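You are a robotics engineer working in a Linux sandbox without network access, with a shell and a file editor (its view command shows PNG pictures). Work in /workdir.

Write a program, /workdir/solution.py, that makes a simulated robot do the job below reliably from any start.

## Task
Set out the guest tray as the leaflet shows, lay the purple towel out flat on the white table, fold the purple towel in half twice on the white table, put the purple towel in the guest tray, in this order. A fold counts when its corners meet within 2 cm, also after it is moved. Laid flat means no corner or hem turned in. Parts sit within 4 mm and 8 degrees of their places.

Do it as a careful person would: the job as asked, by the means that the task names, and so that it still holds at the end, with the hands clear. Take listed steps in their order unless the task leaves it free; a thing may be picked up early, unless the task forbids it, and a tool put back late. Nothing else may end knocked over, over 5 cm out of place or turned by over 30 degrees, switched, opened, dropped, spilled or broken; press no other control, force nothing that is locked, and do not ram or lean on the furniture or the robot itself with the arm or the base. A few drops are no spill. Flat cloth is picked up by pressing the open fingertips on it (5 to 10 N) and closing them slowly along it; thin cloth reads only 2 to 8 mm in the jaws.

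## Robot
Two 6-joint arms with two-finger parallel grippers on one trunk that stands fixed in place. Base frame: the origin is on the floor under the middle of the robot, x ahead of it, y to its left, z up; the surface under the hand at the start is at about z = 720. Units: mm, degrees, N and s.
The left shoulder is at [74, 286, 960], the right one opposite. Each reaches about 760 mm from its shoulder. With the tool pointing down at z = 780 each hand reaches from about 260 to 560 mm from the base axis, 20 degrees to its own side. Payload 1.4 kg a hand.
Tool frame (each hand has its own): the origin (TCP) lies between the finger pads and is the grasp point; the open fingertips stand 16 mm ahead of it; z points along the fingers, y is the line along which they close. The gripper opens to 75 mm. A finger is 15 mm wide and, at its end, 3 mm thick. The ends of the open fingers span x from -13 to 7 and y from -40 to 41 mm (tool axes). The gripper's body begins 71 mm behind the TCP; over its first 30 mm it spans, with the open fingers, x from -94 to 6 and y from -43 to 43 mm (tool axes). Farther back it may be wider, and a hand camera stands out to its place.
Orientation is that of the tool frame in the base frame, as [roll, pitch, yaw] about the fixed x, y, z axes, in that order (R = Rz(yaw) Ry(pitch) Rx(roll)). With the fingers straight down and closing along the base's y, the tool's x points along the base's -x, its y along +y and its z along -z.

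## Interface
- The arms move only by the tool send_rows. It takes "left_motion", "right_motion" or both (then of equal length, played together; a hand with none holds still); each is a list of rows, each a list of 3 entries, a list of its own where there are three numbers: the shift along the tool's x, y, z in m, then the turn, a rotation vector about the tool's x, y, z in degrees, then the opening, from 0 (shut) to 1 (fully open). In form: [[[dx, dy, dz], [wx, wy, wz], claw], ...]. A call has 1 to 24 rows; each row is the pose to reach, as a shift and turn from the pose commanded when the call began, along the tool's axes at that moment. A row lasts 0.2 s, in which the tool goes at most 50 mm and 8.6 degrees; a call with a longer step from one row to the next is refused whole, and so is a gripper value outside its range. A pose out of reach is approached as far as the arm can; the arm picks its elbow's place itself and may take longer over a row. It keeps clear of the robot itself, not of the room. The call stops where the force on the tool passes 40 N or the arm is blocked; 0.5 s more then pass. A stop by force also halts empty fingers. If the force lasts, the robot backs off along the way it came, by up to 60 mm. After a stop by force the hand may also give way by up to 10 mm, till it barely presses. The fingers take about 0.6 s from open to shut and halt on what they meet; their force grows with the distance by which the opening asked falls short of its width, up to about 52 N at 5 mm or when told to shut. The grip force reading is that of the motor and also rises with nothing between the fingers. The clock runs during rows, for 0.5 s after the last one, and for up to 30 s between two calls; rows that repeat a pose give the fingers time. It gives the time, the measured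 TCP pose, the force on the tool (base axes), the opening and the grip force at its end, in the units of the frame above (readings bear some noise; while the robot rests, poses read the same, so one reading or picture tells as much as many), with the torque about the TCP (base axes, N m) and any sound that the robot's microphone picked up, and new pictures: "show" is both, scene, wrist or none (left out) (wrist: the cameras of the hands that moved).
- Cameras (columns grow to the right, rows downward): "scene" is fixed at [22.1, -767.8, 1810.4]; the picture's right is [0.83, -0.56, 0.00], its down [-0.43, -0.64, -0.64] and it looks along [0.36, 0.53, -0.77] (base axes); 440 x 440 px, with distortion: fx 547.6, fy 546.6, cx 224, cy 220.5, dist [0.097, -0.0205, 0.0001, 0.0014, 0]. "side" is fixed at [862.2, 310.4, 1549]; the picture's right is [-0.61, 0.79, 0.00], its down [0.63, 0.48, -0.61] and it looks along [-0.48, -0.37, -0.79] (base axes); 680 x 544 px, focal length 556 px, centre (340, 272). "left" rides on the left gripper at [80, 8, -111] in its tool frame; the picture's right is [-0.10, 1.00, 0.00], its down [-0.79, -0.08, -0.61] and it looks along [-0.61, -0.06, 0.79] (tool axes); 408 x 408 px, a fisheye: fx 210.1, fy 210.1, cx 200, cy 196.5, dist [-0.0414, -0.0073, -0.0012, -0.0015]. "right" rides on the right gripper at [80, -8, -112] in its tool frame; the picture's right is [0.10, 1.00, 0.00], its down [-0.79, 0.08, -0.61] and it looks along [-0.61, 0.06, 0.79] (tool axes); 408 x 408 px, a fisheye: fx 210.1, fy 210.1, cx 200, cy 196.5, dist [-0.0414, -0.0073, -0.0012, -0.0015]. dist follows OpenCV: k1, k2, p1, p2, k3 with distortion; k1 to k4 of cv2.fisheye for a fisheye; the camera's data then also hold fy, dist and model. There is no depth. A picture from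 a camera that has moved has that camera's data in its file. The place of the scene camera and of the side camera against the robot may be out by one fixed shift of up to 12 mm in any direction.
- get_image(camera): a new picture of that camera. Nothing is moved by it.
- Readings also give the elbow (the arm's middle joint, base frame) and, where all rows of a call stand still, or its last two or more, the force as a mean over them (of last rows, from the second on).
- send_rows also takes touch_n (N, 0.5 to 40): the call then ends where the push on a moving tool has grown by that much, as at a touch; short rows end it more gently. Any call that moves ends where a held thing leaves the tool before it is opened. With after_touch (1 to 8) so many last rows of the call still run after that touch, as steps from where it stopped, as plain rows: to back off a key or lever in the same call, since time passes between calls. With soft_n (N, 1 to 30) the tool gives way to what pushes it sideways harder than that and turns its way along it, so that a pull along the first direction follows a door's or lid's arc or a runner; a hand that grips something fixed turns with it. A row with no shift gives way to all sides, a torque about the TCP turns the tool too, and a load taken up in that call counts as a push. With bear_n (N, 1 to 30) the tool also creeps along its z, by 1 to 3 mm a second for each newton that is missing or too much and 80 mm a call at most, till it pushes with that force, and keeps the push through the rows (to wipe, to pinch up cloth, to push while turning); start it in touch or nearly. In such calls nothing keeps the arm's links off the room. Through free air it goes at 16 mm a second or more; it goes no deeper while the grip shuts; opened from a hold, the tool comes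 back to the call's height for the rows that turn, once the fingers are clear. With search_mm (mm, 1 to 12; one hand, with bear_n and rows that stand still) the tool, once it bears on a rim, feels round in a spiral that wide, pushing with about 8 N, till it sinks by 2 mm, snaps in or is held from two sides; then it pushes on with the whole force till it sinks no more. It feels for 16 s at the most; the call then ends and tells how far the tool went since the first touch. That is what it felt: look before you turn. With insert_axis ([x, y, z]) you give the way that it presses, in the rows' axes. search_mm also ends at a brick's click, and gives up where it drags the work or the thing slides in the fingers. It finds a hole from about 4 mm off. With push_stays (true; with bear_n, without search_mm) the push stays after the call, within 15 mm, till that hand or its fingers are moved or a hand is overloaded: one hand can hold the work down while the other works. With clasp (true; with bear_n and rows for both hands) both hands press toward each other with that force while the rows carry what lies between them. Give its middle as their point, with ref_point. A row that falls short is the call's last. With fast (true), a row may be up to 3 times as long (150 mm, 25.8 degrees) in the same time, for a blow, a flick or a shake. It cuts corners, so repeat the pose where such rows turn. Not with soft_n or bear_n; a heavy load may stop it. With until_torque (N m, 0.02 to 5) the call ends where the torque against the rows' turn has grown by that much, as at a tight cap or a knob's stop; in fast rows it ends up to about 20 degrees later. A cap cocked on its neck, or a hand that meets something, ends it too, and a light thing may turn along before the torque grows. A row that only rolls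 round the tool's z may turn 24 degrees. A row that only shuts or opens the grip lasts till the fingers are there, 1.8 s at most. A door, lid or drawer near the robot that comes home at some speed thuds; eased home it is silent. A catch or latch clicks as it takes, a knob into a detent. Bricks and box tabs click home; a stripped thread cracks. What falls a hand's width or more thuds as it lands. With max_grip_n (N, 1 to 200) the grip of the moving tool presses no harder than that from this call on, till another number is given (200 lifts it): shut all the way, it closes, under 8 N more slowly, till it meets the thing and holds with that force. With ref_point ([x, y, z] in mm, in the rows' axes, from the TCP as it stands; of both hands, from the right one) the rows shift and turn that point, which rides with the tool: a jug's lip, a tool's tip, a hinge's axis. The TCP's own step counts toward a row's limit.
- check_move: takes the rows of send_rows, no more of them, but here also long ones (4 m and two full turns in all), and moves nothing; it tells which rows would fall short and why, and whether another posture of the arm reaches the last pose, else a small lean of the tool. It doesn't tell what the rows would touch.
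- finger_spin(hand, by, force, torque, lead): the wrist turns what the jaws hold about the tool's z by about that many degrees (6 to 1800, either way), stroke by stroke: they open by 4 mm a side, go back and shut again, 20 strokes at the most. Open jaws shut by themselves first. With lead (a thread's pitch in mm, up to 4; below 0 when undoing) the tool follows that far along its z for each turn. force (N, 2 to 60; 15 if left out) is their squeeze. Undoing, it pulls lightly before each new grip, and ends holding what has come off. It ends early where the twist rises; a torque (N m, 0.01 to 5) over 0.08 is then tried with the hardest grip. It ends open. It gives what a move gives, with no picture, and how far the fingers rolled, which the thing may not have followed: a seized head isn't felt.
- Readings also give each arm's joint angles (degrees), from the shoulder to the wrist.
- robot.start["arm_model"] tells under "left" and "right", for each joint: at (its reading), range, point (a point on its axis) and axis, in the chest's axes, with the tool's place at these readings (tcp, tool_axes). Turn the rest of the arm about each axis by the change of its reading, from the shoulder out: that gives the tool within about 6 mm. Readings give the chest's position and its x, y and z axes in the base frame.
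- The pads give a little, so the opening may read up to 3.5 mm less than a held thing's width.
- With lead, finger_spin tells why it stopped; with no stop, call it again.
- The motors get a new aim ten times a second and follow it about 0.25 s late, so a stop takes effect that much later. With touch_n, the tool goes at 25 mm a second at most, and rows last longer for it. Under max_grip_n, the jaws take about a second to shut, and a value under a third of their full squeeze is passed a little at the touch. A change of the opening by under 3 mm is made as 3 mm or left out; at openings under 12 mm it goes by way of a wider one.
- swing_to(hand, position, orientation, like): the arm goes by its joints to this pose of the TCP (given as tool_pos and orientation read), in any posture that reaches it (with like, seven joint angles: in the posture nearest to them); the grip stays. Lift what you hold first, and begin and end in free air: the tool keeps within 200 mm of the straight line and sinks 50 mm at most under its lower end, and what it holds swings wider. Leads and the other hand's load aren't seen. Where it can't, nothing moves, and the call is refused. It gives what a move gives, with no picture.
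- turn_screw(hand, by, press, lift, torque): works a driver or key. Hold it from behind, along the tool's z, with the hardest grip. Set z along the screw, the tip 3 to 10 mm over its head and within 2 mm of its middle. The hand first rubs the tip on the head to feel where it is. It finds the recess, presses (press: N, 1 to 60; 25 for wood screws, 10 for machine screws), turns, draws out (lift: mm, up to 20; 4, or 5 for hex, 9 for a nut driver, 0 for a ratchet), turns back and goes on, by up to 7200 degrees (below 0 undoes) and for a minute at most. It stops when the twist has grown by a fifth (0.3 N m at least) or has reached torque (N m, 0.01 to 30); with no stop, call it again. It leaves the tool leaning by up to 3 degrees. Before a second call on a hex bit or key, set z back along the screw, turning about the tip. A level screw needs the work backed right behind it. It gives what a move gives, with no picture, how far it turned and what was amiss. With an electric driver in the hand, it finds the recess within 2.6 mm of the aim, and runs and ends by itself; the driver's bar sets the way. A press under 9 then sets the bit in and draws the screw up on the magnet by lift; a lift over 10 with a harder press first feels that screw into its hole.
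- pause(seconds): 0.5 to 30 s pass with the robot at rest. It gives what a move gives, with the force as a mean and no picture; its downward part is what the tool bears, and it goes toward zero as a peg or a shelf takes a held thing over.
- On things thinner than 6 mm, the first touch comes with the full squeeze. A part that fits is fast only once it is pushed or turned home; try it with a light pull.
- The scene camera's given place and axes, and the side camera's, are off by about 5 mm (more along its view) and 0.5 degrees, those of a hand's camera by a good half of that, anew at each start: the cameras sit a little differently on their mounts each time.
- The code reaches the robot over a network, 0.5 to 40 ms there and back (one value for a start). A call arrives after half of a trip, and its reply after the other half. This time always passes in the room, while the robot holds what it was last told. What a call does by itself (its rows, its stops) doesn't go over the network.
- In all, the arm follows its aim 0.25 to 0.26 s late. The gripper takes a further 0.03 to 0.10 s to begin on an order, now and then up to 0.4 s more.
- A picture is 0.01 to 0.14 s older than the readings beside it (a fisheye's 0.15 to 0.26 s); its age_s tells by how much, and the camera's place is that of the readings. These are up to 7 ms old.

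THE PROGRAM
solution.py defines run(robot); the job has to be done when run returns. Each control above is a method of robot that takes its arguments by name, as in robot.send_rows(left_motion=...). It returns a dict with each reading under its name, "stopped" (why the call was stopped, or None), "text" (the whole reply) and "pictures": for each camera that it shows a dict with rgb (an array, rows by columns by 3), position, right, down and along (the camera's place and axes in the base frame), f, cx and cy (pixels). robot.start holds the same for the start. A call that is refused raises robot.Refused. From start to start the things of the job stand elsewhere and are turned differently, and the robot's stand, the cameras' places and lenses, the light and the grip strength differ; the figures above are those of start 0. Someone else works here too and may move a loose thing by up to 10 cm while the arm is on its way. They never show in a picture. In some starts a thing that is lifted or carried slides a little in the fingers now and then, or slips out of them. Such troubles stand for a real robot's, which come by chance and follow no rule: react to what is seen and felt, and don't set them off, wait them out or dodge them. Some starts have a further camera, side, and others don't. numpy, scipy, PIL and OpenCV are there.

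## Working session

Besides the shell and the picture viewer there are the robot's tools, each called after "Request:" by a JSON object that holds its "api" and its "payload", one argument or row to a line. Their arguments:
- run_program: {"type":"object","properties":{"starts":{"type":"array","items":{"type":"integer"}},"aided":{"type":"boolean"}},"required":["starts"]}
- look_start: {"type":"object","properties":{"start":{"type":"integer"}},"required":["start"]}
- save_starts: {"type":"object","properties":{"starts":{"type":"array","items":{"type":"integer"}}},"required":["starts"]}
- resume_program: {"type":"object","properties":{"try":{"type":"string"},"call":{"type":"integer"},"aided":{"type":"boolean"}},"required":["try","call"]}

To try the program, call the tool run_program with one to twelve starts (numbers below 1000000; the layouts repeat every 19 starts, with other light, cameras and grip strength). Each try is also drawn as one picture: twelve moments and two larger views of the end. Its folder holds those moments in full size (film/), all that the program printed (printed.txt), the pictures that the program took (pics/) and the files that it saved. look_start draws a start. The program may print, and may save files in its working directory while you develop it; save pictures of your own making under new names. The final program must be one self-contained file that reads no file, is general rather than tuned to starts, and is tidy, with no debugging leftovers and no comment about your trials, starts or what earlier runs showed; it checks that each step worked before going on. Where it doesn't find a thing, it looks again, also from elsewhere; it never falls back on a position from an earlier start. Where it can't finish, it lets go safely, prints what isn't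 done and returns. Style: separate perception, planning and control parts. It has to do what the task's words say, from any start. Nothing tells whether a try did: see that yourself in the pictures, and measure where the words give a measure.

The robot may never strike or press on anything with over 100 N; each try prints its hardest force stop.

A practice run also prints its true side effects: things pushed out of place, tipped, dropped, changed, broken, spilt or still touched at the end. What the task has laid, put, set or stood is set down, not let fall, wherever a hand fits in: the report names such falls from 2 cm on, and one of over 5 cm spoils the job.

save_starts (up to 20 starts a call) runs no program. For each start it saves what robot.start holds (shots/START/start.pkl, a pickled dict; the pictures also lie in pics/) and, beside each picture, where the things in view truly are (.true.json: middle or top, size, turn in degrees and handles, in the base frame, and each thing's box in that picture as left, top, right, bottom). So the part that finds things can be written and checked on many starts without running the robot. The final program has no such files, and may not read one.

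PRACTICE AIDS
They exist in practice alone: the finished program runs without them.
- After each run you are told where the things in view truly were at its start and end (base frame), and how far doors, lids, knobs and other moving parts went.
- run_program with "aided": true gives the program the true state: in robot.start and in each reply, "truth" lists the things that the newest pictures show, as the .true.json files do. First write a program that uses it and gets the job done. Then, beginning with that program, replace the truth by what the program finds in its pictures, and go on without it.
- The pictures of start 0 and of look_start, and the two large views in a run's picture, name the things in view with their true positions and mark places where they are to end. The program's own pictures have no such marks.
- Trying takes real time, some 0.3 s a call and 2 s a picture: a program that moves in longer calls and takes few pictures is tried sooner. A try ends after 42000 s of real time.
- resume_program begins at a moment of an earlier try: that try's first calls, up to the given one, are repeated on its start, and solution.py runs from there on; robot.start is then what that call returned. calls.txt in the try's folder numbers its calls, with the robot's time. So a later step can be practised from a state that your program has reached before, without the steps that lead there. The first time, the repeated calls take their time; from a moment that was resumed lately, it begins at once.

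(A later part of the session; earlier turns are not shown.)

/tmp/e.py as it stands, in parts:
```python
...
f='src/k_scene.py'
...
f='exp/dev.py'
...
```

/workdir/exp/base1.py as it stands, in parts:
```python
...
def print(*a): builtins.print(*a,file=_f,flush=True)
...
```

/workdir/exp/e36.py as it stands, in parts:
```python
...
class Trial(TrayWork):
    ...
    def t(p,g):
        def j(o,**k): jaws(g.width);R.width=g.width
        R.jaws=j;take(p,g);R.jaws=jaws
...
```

Request:
{"api": "run_program", "payload": {
  "starts": [0,1,2,3,4,5,6,7,8,10,12,14],
  "aided": true
}}

```text
start 0: the program ran to its end; ended at 246 s after 181 calls; force stops 0; side effects: none; picture: runs/042_start0/film.png
truly, at the start (base frame, mm): small shampoo bottle middle [465.0, -385.0, 770.0], turned -83.0 degrees; small conditioner bottle middle [530.0, -315.0, 770.0], turned -84.0 degrees; small body wash bottle middle [530.0, -385.0, 770.0], turned -97.0 degrees; small lotion bottle middle [465.0, -315.0, 770.0], turned -97.0 degrees; china soap dish middle [375.0, -323.0, 736.0], turned -88.0 degrees; guest soap middle [290.0, -395.0, 739.0], turned -92.0 degrees; cotton pad jar middle [387.0, -403.0, 756.0], turned -90.0 degrees; wooden jar lid middle [278.0, -320.0, 737.0], turned -88.0 degrees; purple towel middle [584.0, 277.0, 733.0], its own corners [[713.0, 147.0, 727.0], [669.0, 414.0, 723.0], [427.0, 391.0, 725.0], [495.0, 143.0, 723.0]], 53% lying open; white table top [615.0, -260.0, 720.0], turned -90.0 degrees; guest tray top [405.0, -55.0, 734.0], turned -90.0 degrees; green work board middle [395.0, -190.0, 724.0], turned -90.0 degrees; bamboo guest tray middle [405.0, -112.0, 741.0], turned -90.0 degrees; guest tray leaflet middle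 [755.0, -262.0, 853.0], turned -97.0 degrees
truly, at the end (base frame, mm): small shampoo bottle middle [465.0, -385.0, 770.0], turned -83.0 degrees; small conditioner bottle middle [530.0, -315.0, 770.0], turned -84.0 degrees; small body wash bottle middle [530.0, -385.0, 770.0], turned -97.0 degrees; small lotion bottle middle [465.0, -315.0, 770.0], turned -97.0 degrees; china soap dish middle [342.0, -228.0, 745.0], turned 90.0 degrees; guest soap middle [290.0, -395.0, 739.0], turned -92.0 degrees; cotton pad jar middle [387.0, -403.0, 756.0], turned -90.0 degrees; wooden jar lid middle [278.0, -320.0, 737.0], turned -88.0 degrees; purple towel middle [584.0, 277.0, 733.0], its own corners [[713.0, 147.0, 727.0], [669.0, 414.0, 723.0], [427.0, 391.0, 725.0], [495.0, 143.0, 723.0]], 53% lying open; white table top [615.0, -260.0, 720.0], turned -90.0 degrees; guest tray top [405.0, -55.0, 734.0], turned -90.0 degrees; green work board middle [395.0, -190.0, 724.0], turned -90.0 degrees; bamboo guest tray middle [406.0, -112.0, 741.0], turned -90.0 degrees; guest tray leaflet middle [755.0, -262.0, 853.0], turned -97.0 degrees

start 1: the program ran to its end; ended at 256 s after 184 calls; force stops 0; side effects: none; picture: runs/042_start1/film.png
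truly, at the start (base frame, mm): small shampoo bottle middle [420.0, -409.0, 770.0], turned 45.0 degrees; small conditioner bottle middle [495.0, -301.0, 770.0], turned 177.0 degrees; small body wash bottle middle [480.0, -385.0, 770.0], turned -97.0 degrees; small lotion bottle middle [396.0, -299.0, 770.0], turned -4.0 degrees; china soap dish middle [325.0, -323.0, 736.0], turned -88.0 degrees; guest soap middle [240.0, -395.0, 739.0], turned -92.0 degrees; cotton pad jar middle [337.0, -403.0, 756.0], turned -90.0 degrees; wooden jar lid middle [228.0, -320.0, 737.0], turned -88.0 degrees; purple towel middle [547.0, 276.0, 733.0], its own corners [[581.0, 96.0, 727.0], [695.0, 342.0, 723.0], [482.0, 459.0, 725.0], [399.0, 215.0, 723.0]], 54% lying open; white table top [565.0, -260.0, 720.0], turned -90.0 degrees; guest tray top [355.0, -55.0, 734.0], turned -90.0 degrees; bamboo guest tray middle [355.0, -112.0, 741.0], turned -90.0 degrees; green work board middle [345.0, -190.0, 724.0], turned -90.0 degrees; guest tray leaflet middle [648.0, -135.0, 853.0], turned -89.0 degrees
truly, at the end (base frame, mm): small shampoo bottle middle [420.0, -409.0, 770.0], turned 45.0 degrees; small conditioner bottle middle [495.0, -301.0, 770.0], turned 177.0 degrees; small body wash bottle middle [480.0, -385.0, 770.0], turned -97.0 degrees; small lotion bottle middle [396.0, -299.0, 770.0], turned -5.0 degrees; china soap dish middle [291.0, -227.0, 742.0], turned 90.0 degrees; guest soap middle [240.0, -395.0, 739.0], turned -92.0 degrees; cotton pad jar middle [337.0, -403.0, 756.0], turned -90.0 degrees; wooden jar lid middle [228.0, -320.0, 737.0], turned -88.0 degrees; purple towel middle [547.0, 276.0, 733.0], its own corners [[581.0, 96.0, 727.0], [695.0,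 342.0, 723.0], [482.0, 459.0, 725.0], [399.0, 215.0, 723.0]], 54% lying open; white table top [565.0, -260.0, 720.0], turned -90.0 degrees; guest tray top [355.0, -55.0, 734.0], turned -90.0 degrees; green work board middle [345.0, -190.0, 724.0], turned -90.0 degrees; bamboo guest tray middle [355.0, -112.0, 741.0], turned -90.0 degrees; guest tray leaflet middle [648.0, -135.0, 853.0], turned -89.0 degrees

start 2: the program ran to its end; ended at 242 s after 173 calls; force stops 0; side effects: none; picture: runs/042_start2/film.png
truly, at the start (base frame, mm): small shampoo bottle middle [415.0, -435.0, 770.0], turned -83.0 degrees; small conditioner bottle middle [488.0, -356.0, 770.0], turned -94.0 degrees; small body wash bottle middle [480.0, -435.0, 770.0], turned -97.0 degrees; small lotion bottle middle [415.0, -365.0, 770.0], turned -97.0 degrees; china soap dish middle [325.0, -373.0, 736.0], turned -88.0 degrees; guest soap middle [240.0, -445.0, 739.0], turned -92.0 degrees; cotton pad jar middle [354.0, -460.0, 756.0], turned -68.0 degrees; wooden jar lid middle [228.0, -370.0, 737.0], turned -88.0 degrees; purple towel middle [569.0, 234.0, 733.0], its own corners [[618.0, 57.0, 727.0], [711.0, 312.0, 723.0], [489.0, 411.0, 725.0], [426.0, 160.0, 723.0]], 54% lying open; white table top [565.0, -310.0, 720.0], turned -90.0 degrees; guest tray top [355.0, -105.0, 734.0], turned -90.0 degrees; bamboo guest tray middle [355.0, -162.0, 741.0], turned -90.0 degrees; green work board middle [345.0, -240.0, 724.0], turned -90.0 degrees
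truly, at the end (base frame, mm): small shampoo bottle middle [415.0, -435.0, 770.0], turned -83.0 degrees; small conditioner bottle middle [488.0, -356.0, 770.0], turned -94.0 degrees; small body wash bottle middle [480.0, -435.0, 770.0], turned -97.0 degrees; small lotion bottle middle [415.0, -365.0, 770.0], turned -97.0 degrees; china soap dish middle [289.0, -277.0, 744.0], turned 90.0 degrees; guest soap middle [240.0, -445.0, 739.0], turned -92.0 degrees; cotton pad jar middle [354.0, -460.0, 756.0], turned -68.0 degrees; wooden jar lid middle [228.0, -370.0, 737.0], turned -88.0 degrees; purple towel middle [569.0, 234.0, 733.0], its own corners [[618.0, 57.0, 727.0], [711.0, 312.0, 723.0], [489.0, 411.0, 725.0], [426.0, 160.0, 723.0]], 54% lying open; white table top [565.0, -310.0, 720.0], turned -90.0 degrees; guest tray top [355.0, -105.0, 734.0], turned -90.0 degrees; green work board middle [345.0, -240.0, 724.0], turned -90.0 degrees; bamboo guest tray middle [355.0, -162.0, 741.0], turned -90.0 degrees; guest tray leaflet middle [666.0, -341.0, 853.0], turned -91.0 degrees

start 3: the program ran to its end; ended at 234 s after 165 calls; force stops 0; side effects: none; picture: runs/042_start3/film.png
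truly, at the start (base frame, mm): small shampoo bottle middle [415.0, -535.0, 770.0], turned -83.0 degrees; small conditioner bottle middle [472.0, -473.0, 770.0], turned -117.0 degrees; small body wash bottle middle [494.0, -548.0, 770.0], turned 58.0 degrees; small lotion bottle middle [415.0, -465.0, 770.0], turned -97.0 degrees; china soap dish middle [325.0, -473.0, 736.0], turned -88.0 degrees; guest soap middle [240.0, -545.0, 739.0], turned -92.0 degrees; cotton pad jar middle [308.0, -548.0, 756.0], turned 90.0 degrees; wooden jar lid middle [228.0, -470.0, 737.0], turned -88.0 degrees; purple towel middle [564.0, 101.0, 733.0], its own corners [[630.0, -70.0, 727.0], [698.0, 193.0, 723.0], [467.0, 269.0, 725.0], [429.0, 14.0, 723.0]], 54% lying open; white table top [565.0, -410.0, 720.0], turned -90.0 degrees; guest tray top [355.0, -205.0, 734.0], turned -90.0 degrees; bamboo guest tray middle [355.0, -262.0, 741.0], turned -90.0 degrees; green work board middle [345.0, -340.0, 724.0], turned -90.0 degrees
truly, at the end (base frame, mm): small shampoo bottle middle [415.0, -535.0, 770.0], turned -83.0 degrees; small conditioner bottle middle [472.0, -473.0, 770.0], turned -117.0 degrees; small body wash bottle middle [494.0, -548.0, 770.0], turned 58.0 degrees; small lotion bottle middle [415.0, -465.0, 770.0], turned -97.0 degrees; china soap dish middle [291.0, -376.0, 742.0], turned -90.0 degrees; guest soap middle [240.0, -545.0, 739.0], turned -92.0 degrees; cotton pad jar middle [308.0, -549.0, 756.0], turned 90.0 degrees; wooden jar lid middle [228.0, -470.0, 737.0], turned -88.0 degrees; purple towel middle [564.0, 101.0, 733.0], its own corners [[630.0, -70.0, 727.0], [698.0, 193.0, 723.0], [467.0, 269.0, 725.0], [429.0, 14.0, 723.0]], 54% lying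 open; white table top [565.0, -410.0, 720.0], turned -90.0 degrees; guest tray top [355.0, -205.0, 734.0], turned -90.0 degrees; green work board middle [345.0, -340.0, 724.0], turned -90.0 degrees; bamboo guest tray middle [355.0, -262.0, 741.0], turned -90.0 degrees; guest tray leaflet middle [680.0, -424.0, 853.0], turned -94.0 degrees

start 4: the program ran to its end; ended at 250 s after 184 calls; force stops 0; side effects: none; picture: runs/042_start4/film.png
truly, at the start (base frame, mm): small shampoo bottle middle [416.0, -413.0, 770.0], turned -79.0 degrees; small conditioner bottle middle [493.0, -369.0, 770.0], turned -118.0 degrees; small body wash bottle middle [480.0, -435.0, 770.0], turned -97.0 degrees; small lotion bottle middle [415.0, -365.0, 770.0], turned -97.0 degrees; china soap dish middle [325.0, -373.0, 736.0], turned -88.0 degrees; guest soap middle [240.0, -445.0, 739.0], turned -92.0 degrees; cotton pad jar middle [337.0, -453.0, 756.0], turned -90.0 degrees; wooden jar lid middle [228.0, -370.0, 737.0], turned -88.0 degrees; purple towel middle [539.0, 226.0, 733.0], its own corners [[567.0, 45.0, 727.0], [689.0, 288.0, 723.0], [479.0, 411.0, 725.0], [389.0, 170.0, 723.0]], 54% lying open; white table top [565.0, -310.0, 720.0], turned -90.0 degrees; guest tray top [355.0, -105.0, 734.0], turned -90.0 degrees; bamboo guest tray middle [355.0, -162.0, 741.0], turned -90.0 degrees; green work board middle [345.0, -240.0, 724.0], turned -90.0 degrees
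truly, at the end (base frame, mm): small shampoo bottle middle [416.0, -413.0, 770.0], turned -79.0 degrees; small conditioner bottle middle [493.0, -369.0, 770.0], turned -118.0 degrees; small body wash bottle middle [480.0, -435.0, 770.0], turned -97.0 degrees; small lotion bottle middle [415.0, -365.0, 770.0], turned -97.0 degrees; china soap dish middle [290.0, -280.0, 747.0], turned 91.0 degrees; guest soap middle [240.0, -445.0, 739.0], turned -92.0 degrees; cotton pad jar middle [337.0, -453.0, 756.0], turned -90.0 degrees; wooden jar lid middle [228.0, -370.0, 737.0], turned -88.0 degrees; purple towel middle [539.0, 226.0, 733.0], its own corners [[567.0, 45.0, 727.0], [689.0, 288.0, 723.0], [479.0, 411.0, 725.0], [389.0, 170.0, 723.0]], 54% lying open; white table top [565.0, -310.0, 720.0], turned -90.0 degrees; guest tray top [355.0, -106.0, 734.0], turned -90.0 degrees; green work board middle [345.0, -240.0, 724.0], turned -90.0 degrees; bamboo guest tray middle [355.0, -163.0, 741.0], turned -90.0 degrees; guest tray leaflet middle [692.0, -210.0, 853.0], turned -85.0 degrees

start 5: the program ran to its end; ended at 261 s after 193 calls; force stops 0; side effects: none; picture: runs/042_start5/film.png
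truly, at the start (base frame, mm): small shampoo bottle middle [412.0, -472.0, 770.0], turned -106.0 degrees; small conditioner bottle middle [480.0, -415.0, 770.0], turned -84.0 degrees; small body wash bottle middle [480.0, -485.0, 770.0], turned -97.0 degrees; small lotion bottle middle [415.0, -415.0, 770.0], turned -97.0 degrees; china soap dish middle [325.0, -423.0, 736.0], turned -88.0 degrees; guest soap middle [240.0, -495.0, 739.0], turned -92.0 degrees; cotton pad jar middle [337.0, -503.0, 756.0], turned -90.0 degrees; wooden jar lid middle [228.0, -420.0, 737.0], turned -88.0 degrees; purple towel middle [529.0, 171.0, 733.0], its own corners [[549.0, -11.0, 727.0], [681.0, 226.0, 723.0], [477.0, 358.0, 725.0], [376.0, 121.0, 723.0]], 54% lying open; white table top [565.0, -360.0, 720.0], turned -90.0 degrees; guest tray top [355.0, -155.0, 734.0], turned -90.0 degrees; green work board middle [345.0, -290.0, 724.0], turned -90.0 degrees; bamboo guest tray middle [355.0, -212.0, 741.0], turned -90.0 degrees; guest tray leaflet middle [673.0, -268.0, 853.0], turned -99.0 degrees
truly, at the end (base frame, mm): small shampoo bottle middle [412.0, -472.0, 770.0], turned -106.0 degrees; small conditioner bottle middle [480.0, -415.0, 770.0], turned -84.0 degrees; small body wash bottle middle [480.0, -485.0, 770.0], turned -97.0 degrees; small lotion bottle middle [415.0, -415.0, 770.0], turned -97.0 degrees; china soap dish middle [291.0, -325.0, 744.0], turned -90.0 degrees; guest soap middle [240.0, -495.0, 739.0], turned -92.0 degrees; cotton pad jar middle [337.0, -503.0, 756.0], turned -90.0 degrees; wooden jar lid middle [228.0, -420.0, 737.0], turned -88.0 degrees; purple towel middle [529.0, 171.0, 733.0], its own corners [[549.0, -11.0, 727.0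], [681.0, 226.0, 723.0], [477.0, 358.0, 725.0], [376.0, 121.0, 723.0]], 54% lying open; white table top [565.0, -360.0, 720.0], turned -90.0 degrees; guest tray top [356.0, -155.0, 734.0], turned -90.0 degrees; green work board middle [345.0, -290.0, 724.0], turned -90.0 degrees; bamboo guest tray middle [356.0, -212.0, 741.0], turned -90.0 degrees; guest tray leaflet middle [673.0, -268.0, 853.0], turned -99.0 degrees

start 6: the program ran to its end; ended at 245 s after 170 calls; force stops 0; side effects: none; picture: runs/042_start6/film.png
truly, at the start (base frame, mm): small shampoo bottle middle [419.0, -410.0, 770.0], turned 89.0 degrees; small conditioner bottle middle [480.0, -365.0, 770.0], turned -84.0 degrees; small body wash bottle middle [480.0, -435.0, 770.0], turned -97.0 degrees; small lotion bottle middle [415.0, -365.0, 770.0], turned -97.0 degrees; china soap dish middle [325.0, -373.0, 736.0], turned -88.0 degrees; guest soap middle [240.0, -445.0, 739.0], turned -92.0 degrees; cotton pad jar middle [352.0, -469.0, 756.0], turned -22.0 degrees; wooden jar lid middle [228.0, -370.0, 737.0], turned -88.0 degrees; purple towel middle [524.0, 222.0, 733.0], its own corners [[579.0, 47.0, 727.0], [663.0, 305.0, 723.0], [438.0, 396.0, 725.0], [384.0, 144.0, 723.0]], 54% lying open; white table top [565.0, -310.0, 720.0], turned -90.0 degrees; guest tray top [355.0, -105.0, 734.0], turned -90.0 degrees; green work board middle [345.0, -240.0, 724.0], turned -90.0 degrees; bamboo guest tray middle [355.0, -162.0, 741.0], turned -90.0 degrees; guest tray leaflet middle [678.0, -303.0, 853.0], turned -97.0 degrees
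truly, at the end (base frame, mm): small shampoo bottle middle [419.0, -410.0, 770.0], turned 89.0 degrees; small conditioner bottle middle [480.0, -365.0, 770.0], turned -84.0 degrees; small body wash bottle middle [480.0, -435.0, 770.0], turned -97.0 degrees; small lotion bottle middle [415.0, -365.0, 770.0], turned -97.0 degrees; china soap dish middle [291.0, -278.0, 745.0], turned 90.0 degrees; guest soap middle [240.0, -445.0, 739.0], turned -92.0 degrees; cotton pad jar middle [352.0, -469.0, 756.0], turned -21.0 degrees; wooden jar lid middle [228.0, -370.0, 737.0], turned -88.0 degrees; purple towel middle [524.0, 222.0, 733.0], its own corners [[579.0, 47.0, 727.0], [663.0, 305.0, 723.0], [438.0, 396.0, 725.0], [384.0, 144.0, 723.0]], 54% lying open; white table top [565.0, -310.0, 720.0], turned -90.0 degrees; guest tray top [355.0, -105.0, 734.0], turned -90.0 degrees; green work board middle [345.0, -240.0, 724.0], turned -90.0 degrees; bamboo guest tray middle [355.0, -162.0, 741.0], turned -90.0 degrees; guest tray leaflet middle [678.0, -303.0, 853.0], turned -97.0 degrees

start 7: the program ran to its end; ended at 236 s after 172 calls; force stops 0; side effects: none; picture: runs/042_start7/film.png
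truly, at the start (base frame, mm): small shampoo bottle middle [402.0, -365.0, 770.0], turned -173.0 degrees; small conditioner bottle middle [480.0, -265.0, 770.0], turned -84.0 degrees; small body wash bottle middle [480.0, -335.0, 770.0], turned -97.0 degrees; small lotion bottle middle [415.0, -265.0, 770.0], turned -97.0 degrees; china soap dish middle [325.0, -273.0, 736.0], turned -88.0 degrees; guest soap middle [240.0, -345.0, 739.0], turned -92.0 degrees; cotton pad jar middle [337.0, -353.0, 756.0], turned -90.0 degrees; wooden jar lid middle [228.0, -270.0, 737.0], turned -88.0 degrees; purple towel middle [464.0, 329.0, 733.0], its own corners [[498.0, 149.0, 727.0], [612.0, 396.0, 723.0], [398.0, 512.0, 725.0], [316.0, 268.0, 723.0]], 54% lying open; white table top [565.0, -210.0, 720.0], turned -90.0 degrees; guest tray top [355.0, -5.0, 734.0], turned -90.0 degrees; bamboo guest tray middle [355.0, -62.0, 741.0], turned -90.0 degrees; green work board middle [345.0, -140.0, 724.0], turned -90.0 degrees
truly, at the end (base frame, mm): small shampoo bottle middle [402.0, -365.0, 770.0], turned -173.0 degrees; small conditioner bottle middle [480.0, -265.0, 770.0], turned -84.0 degrees; small body wash bottle middle [480.0, -335.0, 770.0], turned -97.0 degrees; small lotion bottle middle [415.0, -265.0, 770.0], turned -97.0 degrees; china soap dish middle [292.0, -178.0, 745.0], turned -90.0 degrees; guest soap middle [240.0, -345.0, 739.0], turned -92.0 degrees; cotton pad jar middle [337.0, -353.0, 756.0], turned -90.0 degrees; wooden jar lid middle [228.0, -270.0, 737.0], turned -88.0 degrees; purple towel middle [464.0, 329.0, 733.0], its own corners [[498.0, 149.0, 727.0], [612.0, 396.0, 723.0], [398.0, 512.0, 725.0], [316.0, 268.0, 723.0]], 54%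 lying open; white table top [565.0, -210.0, 720.0], turned -90.0 degrees; guest tray top [355.0, -5.0, 734.0], turned -90.0 degrees; green work board middle [345.0, -140.0, 724.0], turned -90.0 degrees; bamboo guest tray middle [355.0, -62.0, 741.0], turned -90.0 degrees; guest tray leaflet middle [671.0, -221.0, 853.0], turned -104.0 degrees

start 8: the program ran to its end; ended at 235 s after 173 calls; force stops 0; side effects: none; picture: runs/042_start8/film.png
truly, at the start (base frame, mm): small shampoo bottle middle [415.0, -435.0, 770.0], turned -83.0 degrees; small conditioner bottle middle [480.0, -365.0, 770.0], turned -84.0 degrees; small body wash bottle middle [480.0, -435.0, 770.0], turned -97.0 degrees; small lotion bottle middle [415.0, -365.0, 770.0], turned -97.0 degrees; china soap dish middle [325.0, -373.0, 736.0], turned -88.0 degrees; guest soap middle [266.0, -464.0, 739.0], turned 86.0 degrees; cotton pad jar middle [337.0, -453.0, 756.0], turned -90.0 degrees; wooden jar lid middle [228.0, -370.0, 737.0], turned -88.0 degrees; purple towel middle [510.0, 218.0, 733.0], its own corners [[566.0, 43.0, 727.0], [649.0, 301.0, 723.0], [423.0, 392.0, 725.0], [370.0, 139.0, 723.0]], 54% lying open; white table top [565.0, -310.0, 720.0], turned -90.0 degrees; guest tray top [355.0, -105.0, 734.0], turned -90.0 degrees; green work board middle [345.0, -240.0, 724.0], turned -90.0 degrees; bamboo guest tray middle [355.0, -162.0, 741.0], turned -90.0 degrees; guest tray leaflet middle [675.0, -307.0, 853.0], turned -103.0 degrees
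truly, at the end (base frame, mm): small shampoo bottle middle [415.0, -435.0, 770.0], turned -83.0 degrees; small conditioner bottle middle [480.0, -365.0, 770.0], turned -84.0 degrees; small body wash bottle middle [480.0, -435.0, 770.0], turned -97.0 degrees; small lotion bottle middle [415.0, -365.0, 770.0], turned -97.0 degrees; china soap dish middle [291.0, -276.0, 744.0], turned 90.0 degrees; guest soap middle [266.0, -464.0, 739.0], turned 86.0 degrees; cotton pad jar middle [337.0, -453.0, 756.0], turned -90.0 degrees; wooden jar lid middle [228.0, -370.0, 737.0], turned -88.0 degrees; purple towel middle [510.0, 218.0, 733.0], its own corners [[566.0, 43.0, 727.0], [649.0, 301.0, 723.0], [423.0, 392.0, 725.0], [370.0, 139.0, 723.0]], 54% lying open; white table top [565.0, -310.0, 720.0], turned -90.0 degrees; guest tray top [355.0, -105.0, 734.0], turned -90.0 degrees; green work board middle [345.0, -240.0, 724.0], turned -90.0 degrees; bamboo guest tray middle [355.0, -162.0, 741.0], turned -90.0 degrees; guest tray leaflet middle [675.0, -307.0, 853.0], turned -103.0 degrees

start 10: the program ran to its end; ended at 241 s after 178 calls; force stops 0; side effects: none; picture: runs/042_start10/film.png
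truly, at the start (base frame, mm): small shampoo bottle middle [421.0, -505.0, 770.0], turned -33.0 degrees; small conditioner bottle middle [480.0, -415.0, 770.0], turned -84.0 degrees; small body wash bottle middle [480.0, -485.0, 770.0], turned -97.0 degrees; small lotion bottle middle [415.0, -415.0, 770.0], turned -97.0 degrees; china soap dish middle [325.0, -423.0, 736.0], turned -88.0 degrees; guest soap middle [240.0, -495.0, 739.0], turned -92.0 degrees; cotton pad jar middle [337.0, -503.0, 756.0], turned -90.0 degrees; wooden jar lid middle [228.0, -420.0, 737.0], turned -88.0 degrees; purple towel middle [490.0, 188.0, 733.0], its own corners [[517.0, 7.0, 727.0], [640.0, 249.0, 723.0], [431.0, 374.0, 725.0], [340.0, 132.0, 723.0]], 54% lying open; white table top [565.0, -360.0, 720.0], turned -90.0 degrees; guest tray top [355.0, -155.0, 734.0], turned -90.0 degrees; green work board middle [345.0, -290.0, 724.0], turned -90.0 degrees; bamboo guest tray middle [355.0, -212.0, 741.0], turned -90.0 degrees; guest tray leaflet middle [639.0, -300.0, 853.0], turned -88.0 degrees
truly, at the end (base frame, mm): small shampoo bottle middle [421.0, -505.0, 770.0], turned -33.0 degrees; small conditioner bottle middle [480.0, -415.0, 770.0], turned -84.0 degrees; small body wash bottle middle [480.0, -485.0, 770.0], turned -97.0 degrees; small lotion bottle middle [415.0, -415.0, 770.0], turned -97.0 degrees; china soap dish middle [291.0, -324.0, 744.0], turned 90.0 degrees; guest soap middle [240.0, -495.0, 739.0], turned -92.0 degrees; cotton pad jar middle [337.0, -503.0, 756.0], turned -90.0 degrees; wooden jar lid middle [228.0, -420.0, 737.0], turned -88.0 degrees; purple towel middle [490.0, 188.0, 733.0], its own corners [[517.0, 7.0, 727.0], [640.0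, 249.0, 723.0], [431.0, 374.0, 725.0], [340.0, 132.0, 723.0]], 54% lying open; white table top [565.0, -360.0, 720.0], turned -90.0 degrees; guest tray top [355.0, -155.0, 734.0], turned -90.0 degrees; green work board middle [345.0, -290.0, 724.0], turned -90.0 degrees; bamboo guest tray middle [355.0, -212.0, 741.0], turned -90.0 degrees; guest tray leaflet middle [639.0, -300.0, 853.0], turned -88.0 degrees

start 12: the program ran to its end; ended at 258 s after 191 calls; force stops 0; side effects: none; picture: runs/042_start12/film.png
truly, at the start (base frame, mm): small shampoo bottle middle [407.0, -429.0, 770.0], turned -24.0 degrees; small conditioner bottle middle [475.0, -351.0, 770.0], turned 54.0 degrees; small body wash bottle middle [480.0, -435.0, 770.0], turned -97.0 degrees; small lotion bottle middle [415.0, -365.0, 770.0], turned -97.0 degrees; china soap dish middle [325.0, -373.0, 736.0], turned -88.0 degrees; guest soap middle [240.0, -445.0, 739.0], turned -92.0 degrees; cotton pad jar middle [337.0, -453.0, 756.0], turned -90.0 degrees; wooden jar lid middle [228.0, -370.0, 737.0], turned -88.0 degrees; purple towel middle [529.0, 217.0, 733.0], its own corners [[585.0, 42.0, 727.0], [668.0, 300.0, 723.0], [442.0, 391.0, 725.0], [389.0, 138.0, 723.0]], 54% lying open; white table top [565.0, -310.0, 720.0], turned -90.0 degrees; guest tray top [355.0, -105.0, 734.0], turned -90.0 degrees; bamboo guest tray middle [355.0, -162.0, 741.0], turned -90.0 degrees; green work board middle [345.0, -240.0, 724.0], turned -90.0 degrees
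truly, at the end (base frame, mm): small shampoo bottle middle [407.0, -429.0, 770.0], turned -24.0 degrees; small conditioner bottle middle [475.0, -351.0, 770.0], turned 54.0 degrees; small body wash bottle middle [480.0, -435.0, 770.0], turned -97.0 degrees; small lotion bottle middle [415.0, -365.0, 770.0], turned -97.0 degrees; china soap dish middle [291.0, -279.0, 745.0], turned 90.0 degrees; guest soap middle [240.0, -445.0, 739.0], turned -92.0 degrees; cotton pad jar middle [337.0, -453.0, 756.0], turned -90.0 degrees; wooden jar lid middle [228.0, -370.0, 737.0], turned -88.0 degrees; purple towel middle [529.0, 217.0, 733.0], its own corners [[585.0, 42.0, 727.0], [668.0, 300.0, 723.0], [442.0, 391.0, 725.0], [389.0, 138.0, 723.0]], 54% lying open; white table top [565.0, -310.0, 720.0], turned -90.0 degrees; guest tray top [355.0, -105.0, 734.0], turned -90.0 degrees; green work board middle [345.0, -240.0, 724.0], turned -90.0 degrees; bamboo guest tray middle [355.0, -162.0, 741.0], turned -90.0 degrees; guest tray leaflet middle [651.0, -344.0, 853.0], turned -91.0 degrees

start 14: the program ran to its end; ended at 248 s after 180 calls; force stops 0; side effects: none; picture: runs/042_start14/film.png
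truly, at the start (base frame, mm): small shampoo bottle middle [415.0, -435.0, 770.0], turned -83.0 degrees; small conditioner bottle middle [473.0, -402.0, 770.0], turned 173.0 degrees; small body wash bottle middle [472.0, -470.0, 770.0], turned -104.0 degrees; small lotion bottle middle [415.0, -365.0, 770.0], turned -97.0 degrees; china soap dish middle [325.0, -373.0, 736.0], turned -88.0 degrees; guest soap middle [258.0, -442.0, 739.0], turned 81.0 degrees; cotton pad jar middle [337.0, -453.0, 756.0], turned -90.0 degrees; wooden jar lid middle [228.0, -370.0, 737.0], turned -88.0 degrees; purple towel middle [519.0, 215.0, 733.0], its own corners [[580.0, 42.0, 727.0], [655.0, 303.0, 723.0], [426.0, 386.0, 725.0], [382.0, 131.0, 723.0]], 54% lying open; white table top [565.0, -310.0, 720.0], turned -90.0 degrees; guest tray top [355.0, -105.0, 734.0], turned -90.0 degrees; bamboo guest tray middle [355.0, -162.0, 741.0], turned -90.0 degrees; green work board middle [345.0, -240.0, 724.0], turned -90.0 degrees
truly, at the end (base frame, mm): small shampoo bottle middle [415.0, -435.0, 770.0], turned -83.0 degrees; small conditioner bottle middle [473.0, -402.0, 770.0], turned 173.0 degrees; small body wash bottle middle [472.0, -470.0, 770.0], turned -104.0 degrees; small lotion bottle middle [415.0, -365.0, 770.0], turned -97.0 degrees; china soap dish middle [291.0, -276.0, 742.0], turned 90.0 degrees; guest soap middle [258.0, -442.0, 739.0], turned 81.0 degrees; cotton pad jar middle [337.0, -453.0, 756.0], turned -90.0 degrees; wooden jar lid middle [228.0, -370.0, 737.0], turned -88.0 degrees; purple towel middle [519.0, 215.0, 733.0], its own corners [[580.0, 42.0, 727.0], [655.0, 303.0, 723.0], [426.0, 386.0, 725.0], [382.0, 131.0, 723.0]], 54% lying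 open; white table top [565.0, -310.0, 720.0], turned -90.0 degrees; guest tray top [355.0, -105.0, 734.0], turned -90.0 degrees; green work board middle [345.0, -240.0, 724.0], turned -90.0 degrees; bamboo guest tray middle [355.0, -162.0, 741.0], turned -90.0 degrees; guest tray leaflet middle [674.0, -218.0, 853.0], turned -103.0 degrees
```

```bash
cd /workdir; grep -a -h "TRIAL" runs/042_start*/out.txt | sed -E 's/ tray.*//; s/TRIAL //; s/, /,/g; s/ y-?0\|/|/g; s/ f-?[0-9]+,/ f/g' | python3 -c "
import sys,re
rows=[]
for l in sys.stdin:
    head=l.split(' H(')[0];st=re.findall(r'([A-Z])\((\S+) (\S+) (\S+) t(\S+?)(?: y\S+)?\|(\S+) (\S+) (\S+) f(\S+)\)',l)
    k=max(i for i,s in enumerate(st) if s[0]=='H')
    o=head.replace('hand ','').replace('.0','')+' n%d '%sum(s[0]=='H' for s in st)
    for s in st[k:]:
        if s[0] in 'UE' and False: continue
        o+='%s[%s,%s,%s,t%s%s] '%(s[0],s[1],s[2],s[3],s[4],'|'+s[7] if s[0] in 'DP' else '')
    rows.append(o.replace('-0,','0,').replace('-0]','0]'))
print(*sorted(rows),sep='\n')
"; grep -a -h "TROUBLE\|CRASH" runs/042_start*/out.txt
```

```text
('A',5,3,2.5,0) -1 n1 H[2,0,18,t16] D[1,-1,10,t16|5.2] P[0,0,11,t17|6.0] U[0,0,11,t17] O[1,-2,3,t5] E[1,-2,3,t5] 
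('A',5,3,2.5,0) 1 n1 H[-1,0,15,t16] D[-2,0,10,t16|5.5] P[-1,-1,11,t17|6.7] U[-1,-1,11,t17] O[-1,-3,5,t0] E[-1,-3,5,t0] 
('A',5,3,2.5,0) 1 n1 H[-1,1,12,t13] D[-4,0,8,t11|6.1] P[-4,0,8,t11|6.7] U[-1,0,8,t11] O[-1,-1,3,t4] E[-1,-1,3,t4] 
('A',5,3,2.5,0) 1 n1 H[-1,1,12,t4] D[-3,1,3,t4|2.8] P[-3,1,4,t6|4.0] U[0,1,4,t5] O[0,1,0,t0] E[0,1,0,t0] 
('A',5,3,2.5,0) 1 n1 H[-1,1,16,t16] D[-4,0,10,t16|5.8] P[-2,0,11,t17|7.2] U[1,1,10,t16] O[0,-1,2,t5] E[0,-1,2,t5] 
('A',5,3,2.5,0) 1 n1 H[-2,-1,14,t14] D[-4,-1,9,t14|6.5] P[-4,-1,10,t15|7.2] U[0,0,10,t14] O[0,0,2,t4] E[0,0,2,t4] 
('A',5,3,2.5,0) 1 n1 H[-2,0,16,t18] D[-2,0,11,t18|5.9] P[-2,-1,11,t18|6.8] U[-1,-1,11,t18] O[-1,-3,5,t0] E[-1,-3,5,t0] 
('A',5,3,2.5,0) 1 n1 H[-2,1,14,t16] D[-1,1,9,t15|5.7] P[-1,0,10,t16|6.9] U[1,2,11,t16] O[0,-1,0,t0] E[0,-1,0,t0] 
('A',5,3,2.5,0) 1 n1 H[-3,1,14,t13] D[-6,0,9,t12|6.6] P[-5,0,9,t13|7.7] U[-5,0,9,t13] O[-5,-2,5,t0] E[-5,-2,5,t0] 
('A',5,3,2.5,0) 1 n1 H[-6,-1,15,t17] D[-3,0,10,t17|6.2] P[2,1,11,t17|6.6] U[2,1,11,t17] O[1,1,0,t0] E[1,1,0,t0] 
('A',5,3,2.5,0) 1 n1 H[1,0,18,t17] D[-1,1,11,t17|5.1] P[-2,1,11,t18|6.0] U[-1,2,11,t17] O[-1,4,3,t6] E[-1,4,3,t6] 
('A',5,3,2.5,1) -1 n1 H[2,1,19,t16] D[1,0,9,t14|5.1] P[1,0,9,t14|5.5] L[2,0,8,t14] U[2,0,8,t13] O[1,-1,2,t4] E[1,-1,2,t4] 
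('A',5,3,2.5,1) -1 n1 H[3,1,13,t13] D[2,1,9,t13|5.8] P[1,1,9,t14|6.6] L[2,2,8,t13] U[2,2,9,t13] O[2,0,3,t4] E[2,0,3,t4] 
('A',5,3,2.5,1) 1 n1 H[-1,-1,18,t17] D[-3,0,11,t17|5.4] P[-3,0,11,t18|5.8] L[-3,0,10,t17] U[-3,0,10,t17] O[-4,2,5,t0] E[-4,2,5,t0] 
('A',5,3,2.5,1) 1 n1 H[-1,0,16,t17] D[-3,-1,11,t19|5.7] P[-2,0,12,t19|6.6] L[-3,-1,10,t18] U[-2,-1,11,t17] O[-3,-3,5,t0] E[-3,-3,5,t0] 
('A',5,3,2.5,1) 1 n1 H[-1,0,18,t18] D[-3,-1,11,t18|4.7] P[-2,-1,12,t18|5.6] L[-3,-1,10,t17] U[-4,-1,10,t17] O[-4,-3,5,t0] E[-4,-3,5,t0] 
('A',5,3,2.5,1) 1 n1 H[-1,1,16,t15] D[-4,-1,10,t16|5.8] P[-3,-1,11,t17|7.3] L[-4,-1,9,t15] U[-4,-1,10,t15] O[-6,-3,5,t0] E[-6,-3,5,t0] 
('A',5,3,2.5,1) 1 n1 H[-2,3,12,t9] D[-3,2,5,t7|6.5] P[-3,1,6,t7|7.2] L[-3,2,5,t7] U[-3,2,5,t7] O[-5,2,5,t7] E[-5,3,5,t0] 
('A',5,3,2.5,1) 1 n1 H[-3,-1,9,t5] D[-3,-1,3,t5|4.7] P[-3,-1,4,t6|5.5] L[-3,-1,3,t4] U[-3,-1,3,t3] O[-3,-1,3,t4] E[-3,-1,3,t4] 
('A',5,3,2.5,1) 1 n1 H[0,-1,15,t16] D[0,0,10,t16|5.5] P[1,0,11,t16|5.8] L[0,0,9,t14] U[0,0,9,t14] O[0,0,0,t0] E[0,0,0,t0] 
('A',5,3,2.5,1) 1 n1 H[0,0,12,t4] D[-4,-1,4,t5|4.1] P[-4,-1,4,t6|5.0] L[-4,-1,3,t4] U[-4,-1,3,t4] O[-5,-1,3,t4] E[-5,-1,3,t4] 
('A',5,3,2.5,1) 1 n1 H[1,2,14,t11] D[-3,1,8,t12|7.0] P[-2,1,9,t13|7.8] L[-2,1,7,t11] U[-3,1,8,t11] O[-3,-1,3,t4] E[-3,-1,3,t4] 
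('A',5,3,2.5,1) 1 n2 H[-2,1,10,t4] D[-4,1,3,t5|4.0] P[-4,0,4,t5|4.3] L[-4,1,3,t4] U[-4,1,3,t4] O[-4,1,3,t4] E[-4,1,3,t4] 
('B',1.5,1) -1 n1 H[0,0,12,t15] D[0,0,7,t16|2.5] U[1,0,7,t16] O[1,-1,0,t0] F[1,-1,0,t0] N[0,-1,0,t0] E[0,-1,0,t0] 
('B',1.5,1) -1 n1 H[2,2,12,t16] D[2,1,9,t16|3.0] U[2,1,10,t15] O[2,-1,3,t4] F[2,-1,3,t4] N[1,-1,2,t4] E[1,-1,2,t4] 
('B',1.5,1) -1 n1 H[2,3,26,t28] D[1,4,12,t28|-4.4] U[1,4,12,t28] O[1,6,7,t15] F[1,6,7,t15] N[1,6,7,t15] E[1,6,7,t15] 
('B',1.5,1) 1 n1 H[-1,0,15,t17] D[-1,0,11,t17|2.1] U[-1,0,12,t17] O[-1,-3,5,t0] F[-1,-3,5,t0] N[1,-2,3,t5] E[1,-2,3,t5] 
('B',1.5,1) 1 n1 H[-1,1,11,t14] D[-1,0,6,t13|0.9] U[-1,0,6,t13] O[-1,-1,2,t5] F[-1,-1,2,t5] N[-1,-1,2,t5] E[-1,-1,2,t5] 
('B',1.5,1) 1 n1 H[-2,-1,13,t17] D[-2,-1,10,t17|1.4] U[-2,-1,11,t17] O[-3,-4,5,t0] F[-3,-4,5,t0] N[0,-3,3,t5] E[0,-3,3,t5] 
('B',1.5,1) 1 n1 H[-2,0,13,t15] D[-2,-1,9,t15|1.7] U[-2,-1,9,t15] O[-4,-3,5,t0] F[-4,-3,5,t0] N[0,-3,3,t5] E[0,-3,3,t5] 
('B',1.5,1) 1 n1 H[-2,0,13,t16] D[-1,0,10,t17|1.7] U[-1,0,10,t17] O[-2,3,5,t0] F[-2,3,5,t0] N[2,3,3,t5] E[2,3,3,t5] 
('B',1.5,1) 1 n1 H[-2,0,7,t2] D[-1,1,3,t3|1.0] U[-1,1,3,t3] O[-1,1,2,t4] F[-1,1,2,t4] N[-1,1,2,t4] E[-1,1,2,t4] 
('B',1.5,1) 1 n1 H[-2,0,8,t1] D[-2,0,3,t4|-0.5] U[-1,0,3,t4] O[-1,0,3,t4] F[-1,0,3,t4] N[0,0,2,t4] E[0,0,2,t4] 
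('B',1.5,1) 1 n1 H[1,1,8,t1] D[-1,1,3,t3|0.7] U[-2,1,4,t2] O[-1,1,2,t4] F[-2,1,3,t4] N[0,0,0,t0] E[0,0,0,t0] 
('B',1.5,1) 1 n2 H[-2,1,10,t11] D[-2,0,6,t9|2.3] U[-2,0,6,t9] O[-2,-1,3,t4] F[-2,-1,3,t4] N[-2,-1,2,t4] E[-2,-1,2,t4] 
('C',0.6) -1 n1 H[1,1,15,t17] D[0,0,8,t17|1.9] Y[1,0,8,t17] B[0,-1,8,t17] R[0,0,8,t17] U[0,0,8,t17] O[1,-2,3,t5] E[1,-2,3,t5] 
('C',0.6) -1 n1 H[1,1,15,t17] D[0,1,8,t17|1.6] Y[1,2,7,t17] B[0,2,8,t17] R[1,2,8,t17] U[1,2,8,t17] O[1,3,3,t6] E[1,3,3,t6] 
('C',0.6) -1 n1 H[2,0,11,t12] D[-1,-1,5,t11|1.7] Y[0,-1,5,t11] B[-1,-1,5,t11] R[-1,-1,5,t11] U[0,-1,5,t11] O[0,-2,3,t5] E[0,-2,3,t5] 
('C',0.6) 1 n1 H[-1,0,15,t17] D[-1,1,8,t18|0.6] Y[0,-1,8,t18] B[0,-1,8,t18] R[0,-1,8,t18] U[0,-1,8,t18] O[0,-3,3,t5] E[0,-3,3,t5] 
('C',0.6) 1 n1 H[-1,0,8,t1] D[-2,0,3,t3|1.2] Y[-2,0,3,t3] B[-2,0,3,t4] R[-2,0,3,t4] U[-2,0,3,t3] O[-2,0,3,t4] E[-2,0,3,t4] 
('C',0.6) 1 n1 H[-1,0,8,t2] D[-2,0,2,t4|-0.1] Y[-2,0,2,t4] B[-2,0,2,t4] R[-2,0,2,t4] U[-2,0,3,t3] O[-2,0,3,t4] E[-2,0,3,t4] 
('C',0.6) 1 n1 H[-1,1,9,t13] D[-1,1,6,t13|3.0] Y[-1,0,6,t12] B[0,0,6,t12] R[-1,0,5,t12] U[-1,0,5,t12] O[-1,-1,2,t5] E[-1,-1,2,t5] 
('C',0.6) 1 n1 H[-1,2,8,t10] D[-1,2,4,t10|2.6] Y[-1,1,4,t10] B[-1,1,5,t10] R[-1,1,5,t10] U[-1,1,5,t10] O[-1,0,0,t0] E[-1,0,0,t0] 
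('C',0.6) 1 n1 H[0,-1,12,t14] D[0,-1,6,t14|1.3] Y[0,-1,6,t14] B[0,-1,7,t14] R[0,-1,7,t14] U[0,-1,7,t14] O[0,-2,3,t5] E[0,-2,3,t5] 
('C',0.6) 1 n1 H[0,0,14,t16] D[0,0,7,t16|1.2] Y[0,0,7,t16] B[0,0,7,t16] R[0,0,7,t16] U[0,0,7,t16] O[0,1,2,t5] E[0,1,2,t5] 
('C',0.6) 1 n1 H[0,1,10,t11] D[0,1,5,t10|1.5] Y[0,0,3,t7] B[0,0,4,t8] R[0,0,3,t7] U[0,0,3,t7] O[0,-1,0,t0] E[0,-1,0,t0] 
('C',0.6) 1 n2 H[-1,-1,10,t16] D[0,-1,7,t16|2.7] Y[0,-2,7,t17] B[0,-2,8,t17] R[0,-2,8,t17] U[0,-2,8,t17] O[0,-3,3,t5] E[0,-3,3,t5] 
('C',0.7) -1 n1 H[-1,1,11,t16] D[0,0,7,t16|2.0] Y[1,-2,7,t15] B[1,-2,7,t15] R[1,-2,7,t15] O[1,-3,3,t5] E[1,-3,3,t5] 
('C',0.7) -1 n1 H[1,0,15,t17] D[-1,-2,8,t17|1.7] Y[0,-2,7,t16] B[-1,-2,7,t16] R[-1,-2,7,t16] O[-1,-3,3,t6] E[-1,-3,3,t6] 
('C',0.7) -1 n1 H[2,0,13,t15] D[1,1,8,t12|1.3] Y[2,2,8,t13] B[2,2,8,t12] R[2,2,8,t12] O[2,3,5,t2] E[2,3,5,t0] 
('C',0.7) 1 n1 H[-1,0,16,t17] D[-1,0,10,t17|1.4] Y[-1,0,10,t17] B[-1,0,10,t17] R[-1,0,10,t17] O[-1,-3,5,t0] E[-1,-3,5,t0] 
('C',0.7) 1 n1 H[-1,1,10,t10] D[-1,1,5,t10|3.0] Y[-1,1,4,t10] B[-1,1,5,t10] R[-1,1,4,t10] O[-1,-1,0,t0] E[-1,-1,0,t0] 
('C',0.7) 1 n1 H[-2,0,15,t17] D[-3,-1,10,t17|0.6] Y[-3,-1,10,t17] B[-3,-1,10,t17] R[-3,-1,10,t17] O[-3,-4,5,t0] E[-3,-4,5,t0] 
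('C',0.7) 1 n1 H[0,-2,30,t15] D[-3,-3,18,t15|-3.6] Y[-3,-4,17,t15] B[1,-2,18,t15] R[-1,-3,17,t15] O[-1,-4,3,t6] E[-1,-4,3,t6] 
('C',0.7) 1 n1 H[0,0,13,t17] D[0,-1,8,t17|2.3] Y[0,-1,8,t17] B[0,0,8,t17] R[0,0,8,t17] O[0,2,2,t5] E[0,2,2,t5] 
('C',0.7) 1 n1 H[1,2,11,t11] D[0,1,5,t10|2.1] Y[0,0,4,t8] B[0,0,4,t8] R[0,0,3,t7] O[0,-1,0,t0] E[0,-1,0,t0] 
('C',0.7) 1 n2 H[-2,1,8,t7] D[-2,0,4,t5|3.0] Y[-1,-1,2,t4] B[-1,-1,3,t4] R[-1,-1,2,t4] O[-3,-1,3,t4] E[-3,-1,3,t4] 
('C',0.7) 1 n2 H[1,0,8,t1] D[-1,0,2,t4|0.7] Y[-1,0,2,t4] B[-1,0,2,t4] R[-1,0,2,t4] O[-1,0,2,t4] E[-1,0,2,t4] 
('C',0.7) 1 n4 H[-1,-1,7,t8] D[-1,-1,4,t8|3.0] Y[-1,0,4,t8] B[-1,0,4,t8] R[-1,0,4,t8] O[-1,0,0,t0] E[-1,0,0,t0] 
('D',0) -1 n1 H[0,-1,12,t16] D[-1,-1,7,t16|2.1] U[-1,-1,7,t16] O[-1,-2,3,t5] E[-1,-2,3,t5] 
('D',0) -1 n1 H[0,0,13,t16] D[0,-1,7,t16|2.6] U[0,0,8,t16] O[0,-1,2,t5] E[0,-1,2,t5] 
('D',0) 1 n1 H[-1,1,10,t1] D[0,1,0,t1|-0.4] U[0,1,0,t1] O[0,1,0,t0] E[0,1,0,t0] 
('D',0) 1 n1 H[-2,0,11,t14] D[-1,0,9,t14|2.8] U[-1,0,9,t14] O[-3,-2,5,t0] E[-3,-2,5,t0] 
('D',0) 1 n1 H[0,0,12,t16] D[-1,0,7,t16|2.8] U[-1,0,7,t16] O[-1,-1,2,t5] E[-1,-1,2,t5] 
('D',0) 1 n1 H[0,1,10,t14] D[-1,0,6,t14|2.9] U[-1,0,6,t14] O[-1,-1,2,t5] E[-1,-1,2,t5] 
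('D',0) 1 n1 H[0,1,7,t0] D[-1,1,2,t4|0.2] U[-1,1,2,t4] O[-1,1,2,t4] E[-1,1,2,t4] 
('D',0) 1 n1 H[0,2,10,t11] D[-1,2,5,t11|2.4] U[-1,1,5,t11] O[-1,0,0,t0] E[-1,0,0,t0] 
('D',0) 1 n1 H[1,2,11,t12] D[0,1,5,t10|2.0] U[0,1,5,t10] O[0,0,0,t0] E[0,0,0,t0] 
('D',0) 1 n2 H[0,-1,13,t15] D[-1,0,7,t15|2.8] U[-1,0,7,t15] O[-1,1,2,t5] E[-1,1,2,t5] 
('D',0) 1 n2 H[1,-1,13,t17] D[0,0,8,t17|2.3] U[0,0,8,t17] O[0,2,3,t5] E[0,2,3,t5] 
TROUBLE the fingers have no room at the soap dish
TROUBLE the soap dish has slipped out of the fingers
```

```bash
cd /workdir && grep -a -v "ease\|lost" runs/042_start0/out.txt | sed -n 12,45p | cut -c1-200
```

```text
#22 t=37 w=120   locate lid as_before 12 None
#22 t=37 w=121   locate lid standing 44 [277,-320,728]
#22 t=37 w=121   locate soap dish as_before 12 None
#22 t=37 w=137   locate soap dish standing 73 [375,-323,728]
#22 t=37 w=137   locate jar as_before 12 None
#22 t=37 w=140   locate jar standing 46 [387,-404,728]
#23 t=37 w=161 plan soap dish hand -88 0 26.0 to [341,-226,734] 0 0
#25 t=50 w=172   watch soap dish [4,-12,0] | err [0,-2,0] seat [34,-97,-6] tilt 0
#27 t=52 w=181   watch soap dish [-7,15,0] | err [-1,0,0] seat [34,-97,-6] tilt 0
#33 t=60 w=200 shut 3.5 [-6,13,1] | err [-2,0,0] seat [35,-97,-6] tilt 0
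#38 t=70 w=241   load 129 167 [-31,377,248] bias [-3,0,13] | err [1,1,-5] seat [1,2,30] tilt 1
#40 t=73 w=251   load 86 118 [-34,378,252] bias [-6,4,15] | err [0,0,-6] seat [1,-1,10] tilt 15
#45 t=81 w=284 down 1.5 [-6,-5] [-1,-1,1]
TRIAL ('A', 5, 3, 2.5, 0) hand 1.0 H(-6 -1 15 t17 y-89|-7.6 -1.3 10.8 f0,-1) D(-3 0 10 t17 y-89|-4.1 -0.1 6.2 f-1,1) P(2 1 11 t17 y-89|0.4 0.1 6.6 f-3,-1) U(2 1 11 t17 y-88|0.8 0.2 7.7 f-1,-2) O(1 1 0
#51 t=87 w=308 plan soap dish hand 90 0 26.0 to [341,-226,734] 0 0
#53 t=90 w=316   watch soap dish [-3,-4,0] | err [0,0,0] seat [1,1,0] tilt 0
#55 t=92 w=323   watch soap dish [-2,-2,0] | err [0,-1,0] seat [1,1,0] tilt 0
#61 t=100 w=347 shut 3.5 [12,12,4] | err [2,-1,0] seat [-1,1,0] tilt 0
#65 t=103 w=359   load 149 178 [-50,-377,261] bias [1,-5,5] | err [0,2,-5] seat [-2,-1,30] tilt 0
#67 t=106 w=369   load 105 129 [-43,-376,253] bias [-6,15,3] | err [0,-1,-4] seat [3,2,12] tilt 15
#72 t=114 w=401 down 2.2 [-12,-7] [-1,0,5]
TRIAL ('B', 1.5, 1) hand -1.0 H(-0 0 12 t15 y-90|-0.4 0.9 8.1 f-0,-1) D(-0 0 7 t16 y-90|-0.3 0.8 2.5 f-1,5) U(1 0 7 t16 y-90|0.1 1.3 3.3 f-1,-1) O(1 -1 0 t0 y-90|0.2 1.4 3.3 f-1,-0) F(1 -1 0 t0 y-90|7
#81 t=123 w=434 plan soap dish hand 90 0 26.0 to [341,-226,734] 0 0
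#83 t=125 w=441   watch soap dish [6,1,0] | err [1,0,0] seat [0,-1,0] tilt 0
#85 t=128 w=449   watch soap dish [0,-2,0] | err [1,0,0] seat [0,-1,0] tilt 0
#91 t=136 w=474 shut 3.5 [-3,-16,6] | err [-1,0,0] seat [1,-1,0] tilt 0
#95 t=139 w=488   load 151 179 [-33,-376,263] bias [8,1,3] | err [-1,1,-6] seat [-1,0,31] tilt 0
#97 t=141 w=498   load 103 132 [-28,-375,256] bias [3,8,5] | err [-1,-1,-4] seat [1,1,11] tilt 14
#100 t=147 w=520 down 1.4 [-2,-8] [-1,1,6]
TRIAL ('A', 5, 3, 2.5, 1) hand -1.0 H(2 1 19 t16 y89|3.6 1.0 14.7 f0,-0) D(1 0 9 t14 y89|3.0 0.0 5.1 f-1,6) P(1 0 9 t14 y89|3.0 0.5 5.5 f1,4) L(2 0 8 t14 y-90|1.8 -1.3 2.3 f-1,5) U(2 0 8 t13 y-90|2.0 
#107 t=154 w=547 plan soap dish hand 90 0 26.0 to [341,-226,734] 0 0
#109 t=156 w=553   watch soap dish [2,15,-1] | err [0,1,0] seat [1,-1,0] tilt 4
#111 t=158 w=560   watch soap dish [-3,-8,5] | err [-1,1,0] seat [1,-1,0] tilt 4
#114 t=164 w=573 shut 3.5 [10,1,8] | err [-1,1,-1] seat [1,-1,0] tilt 4
```

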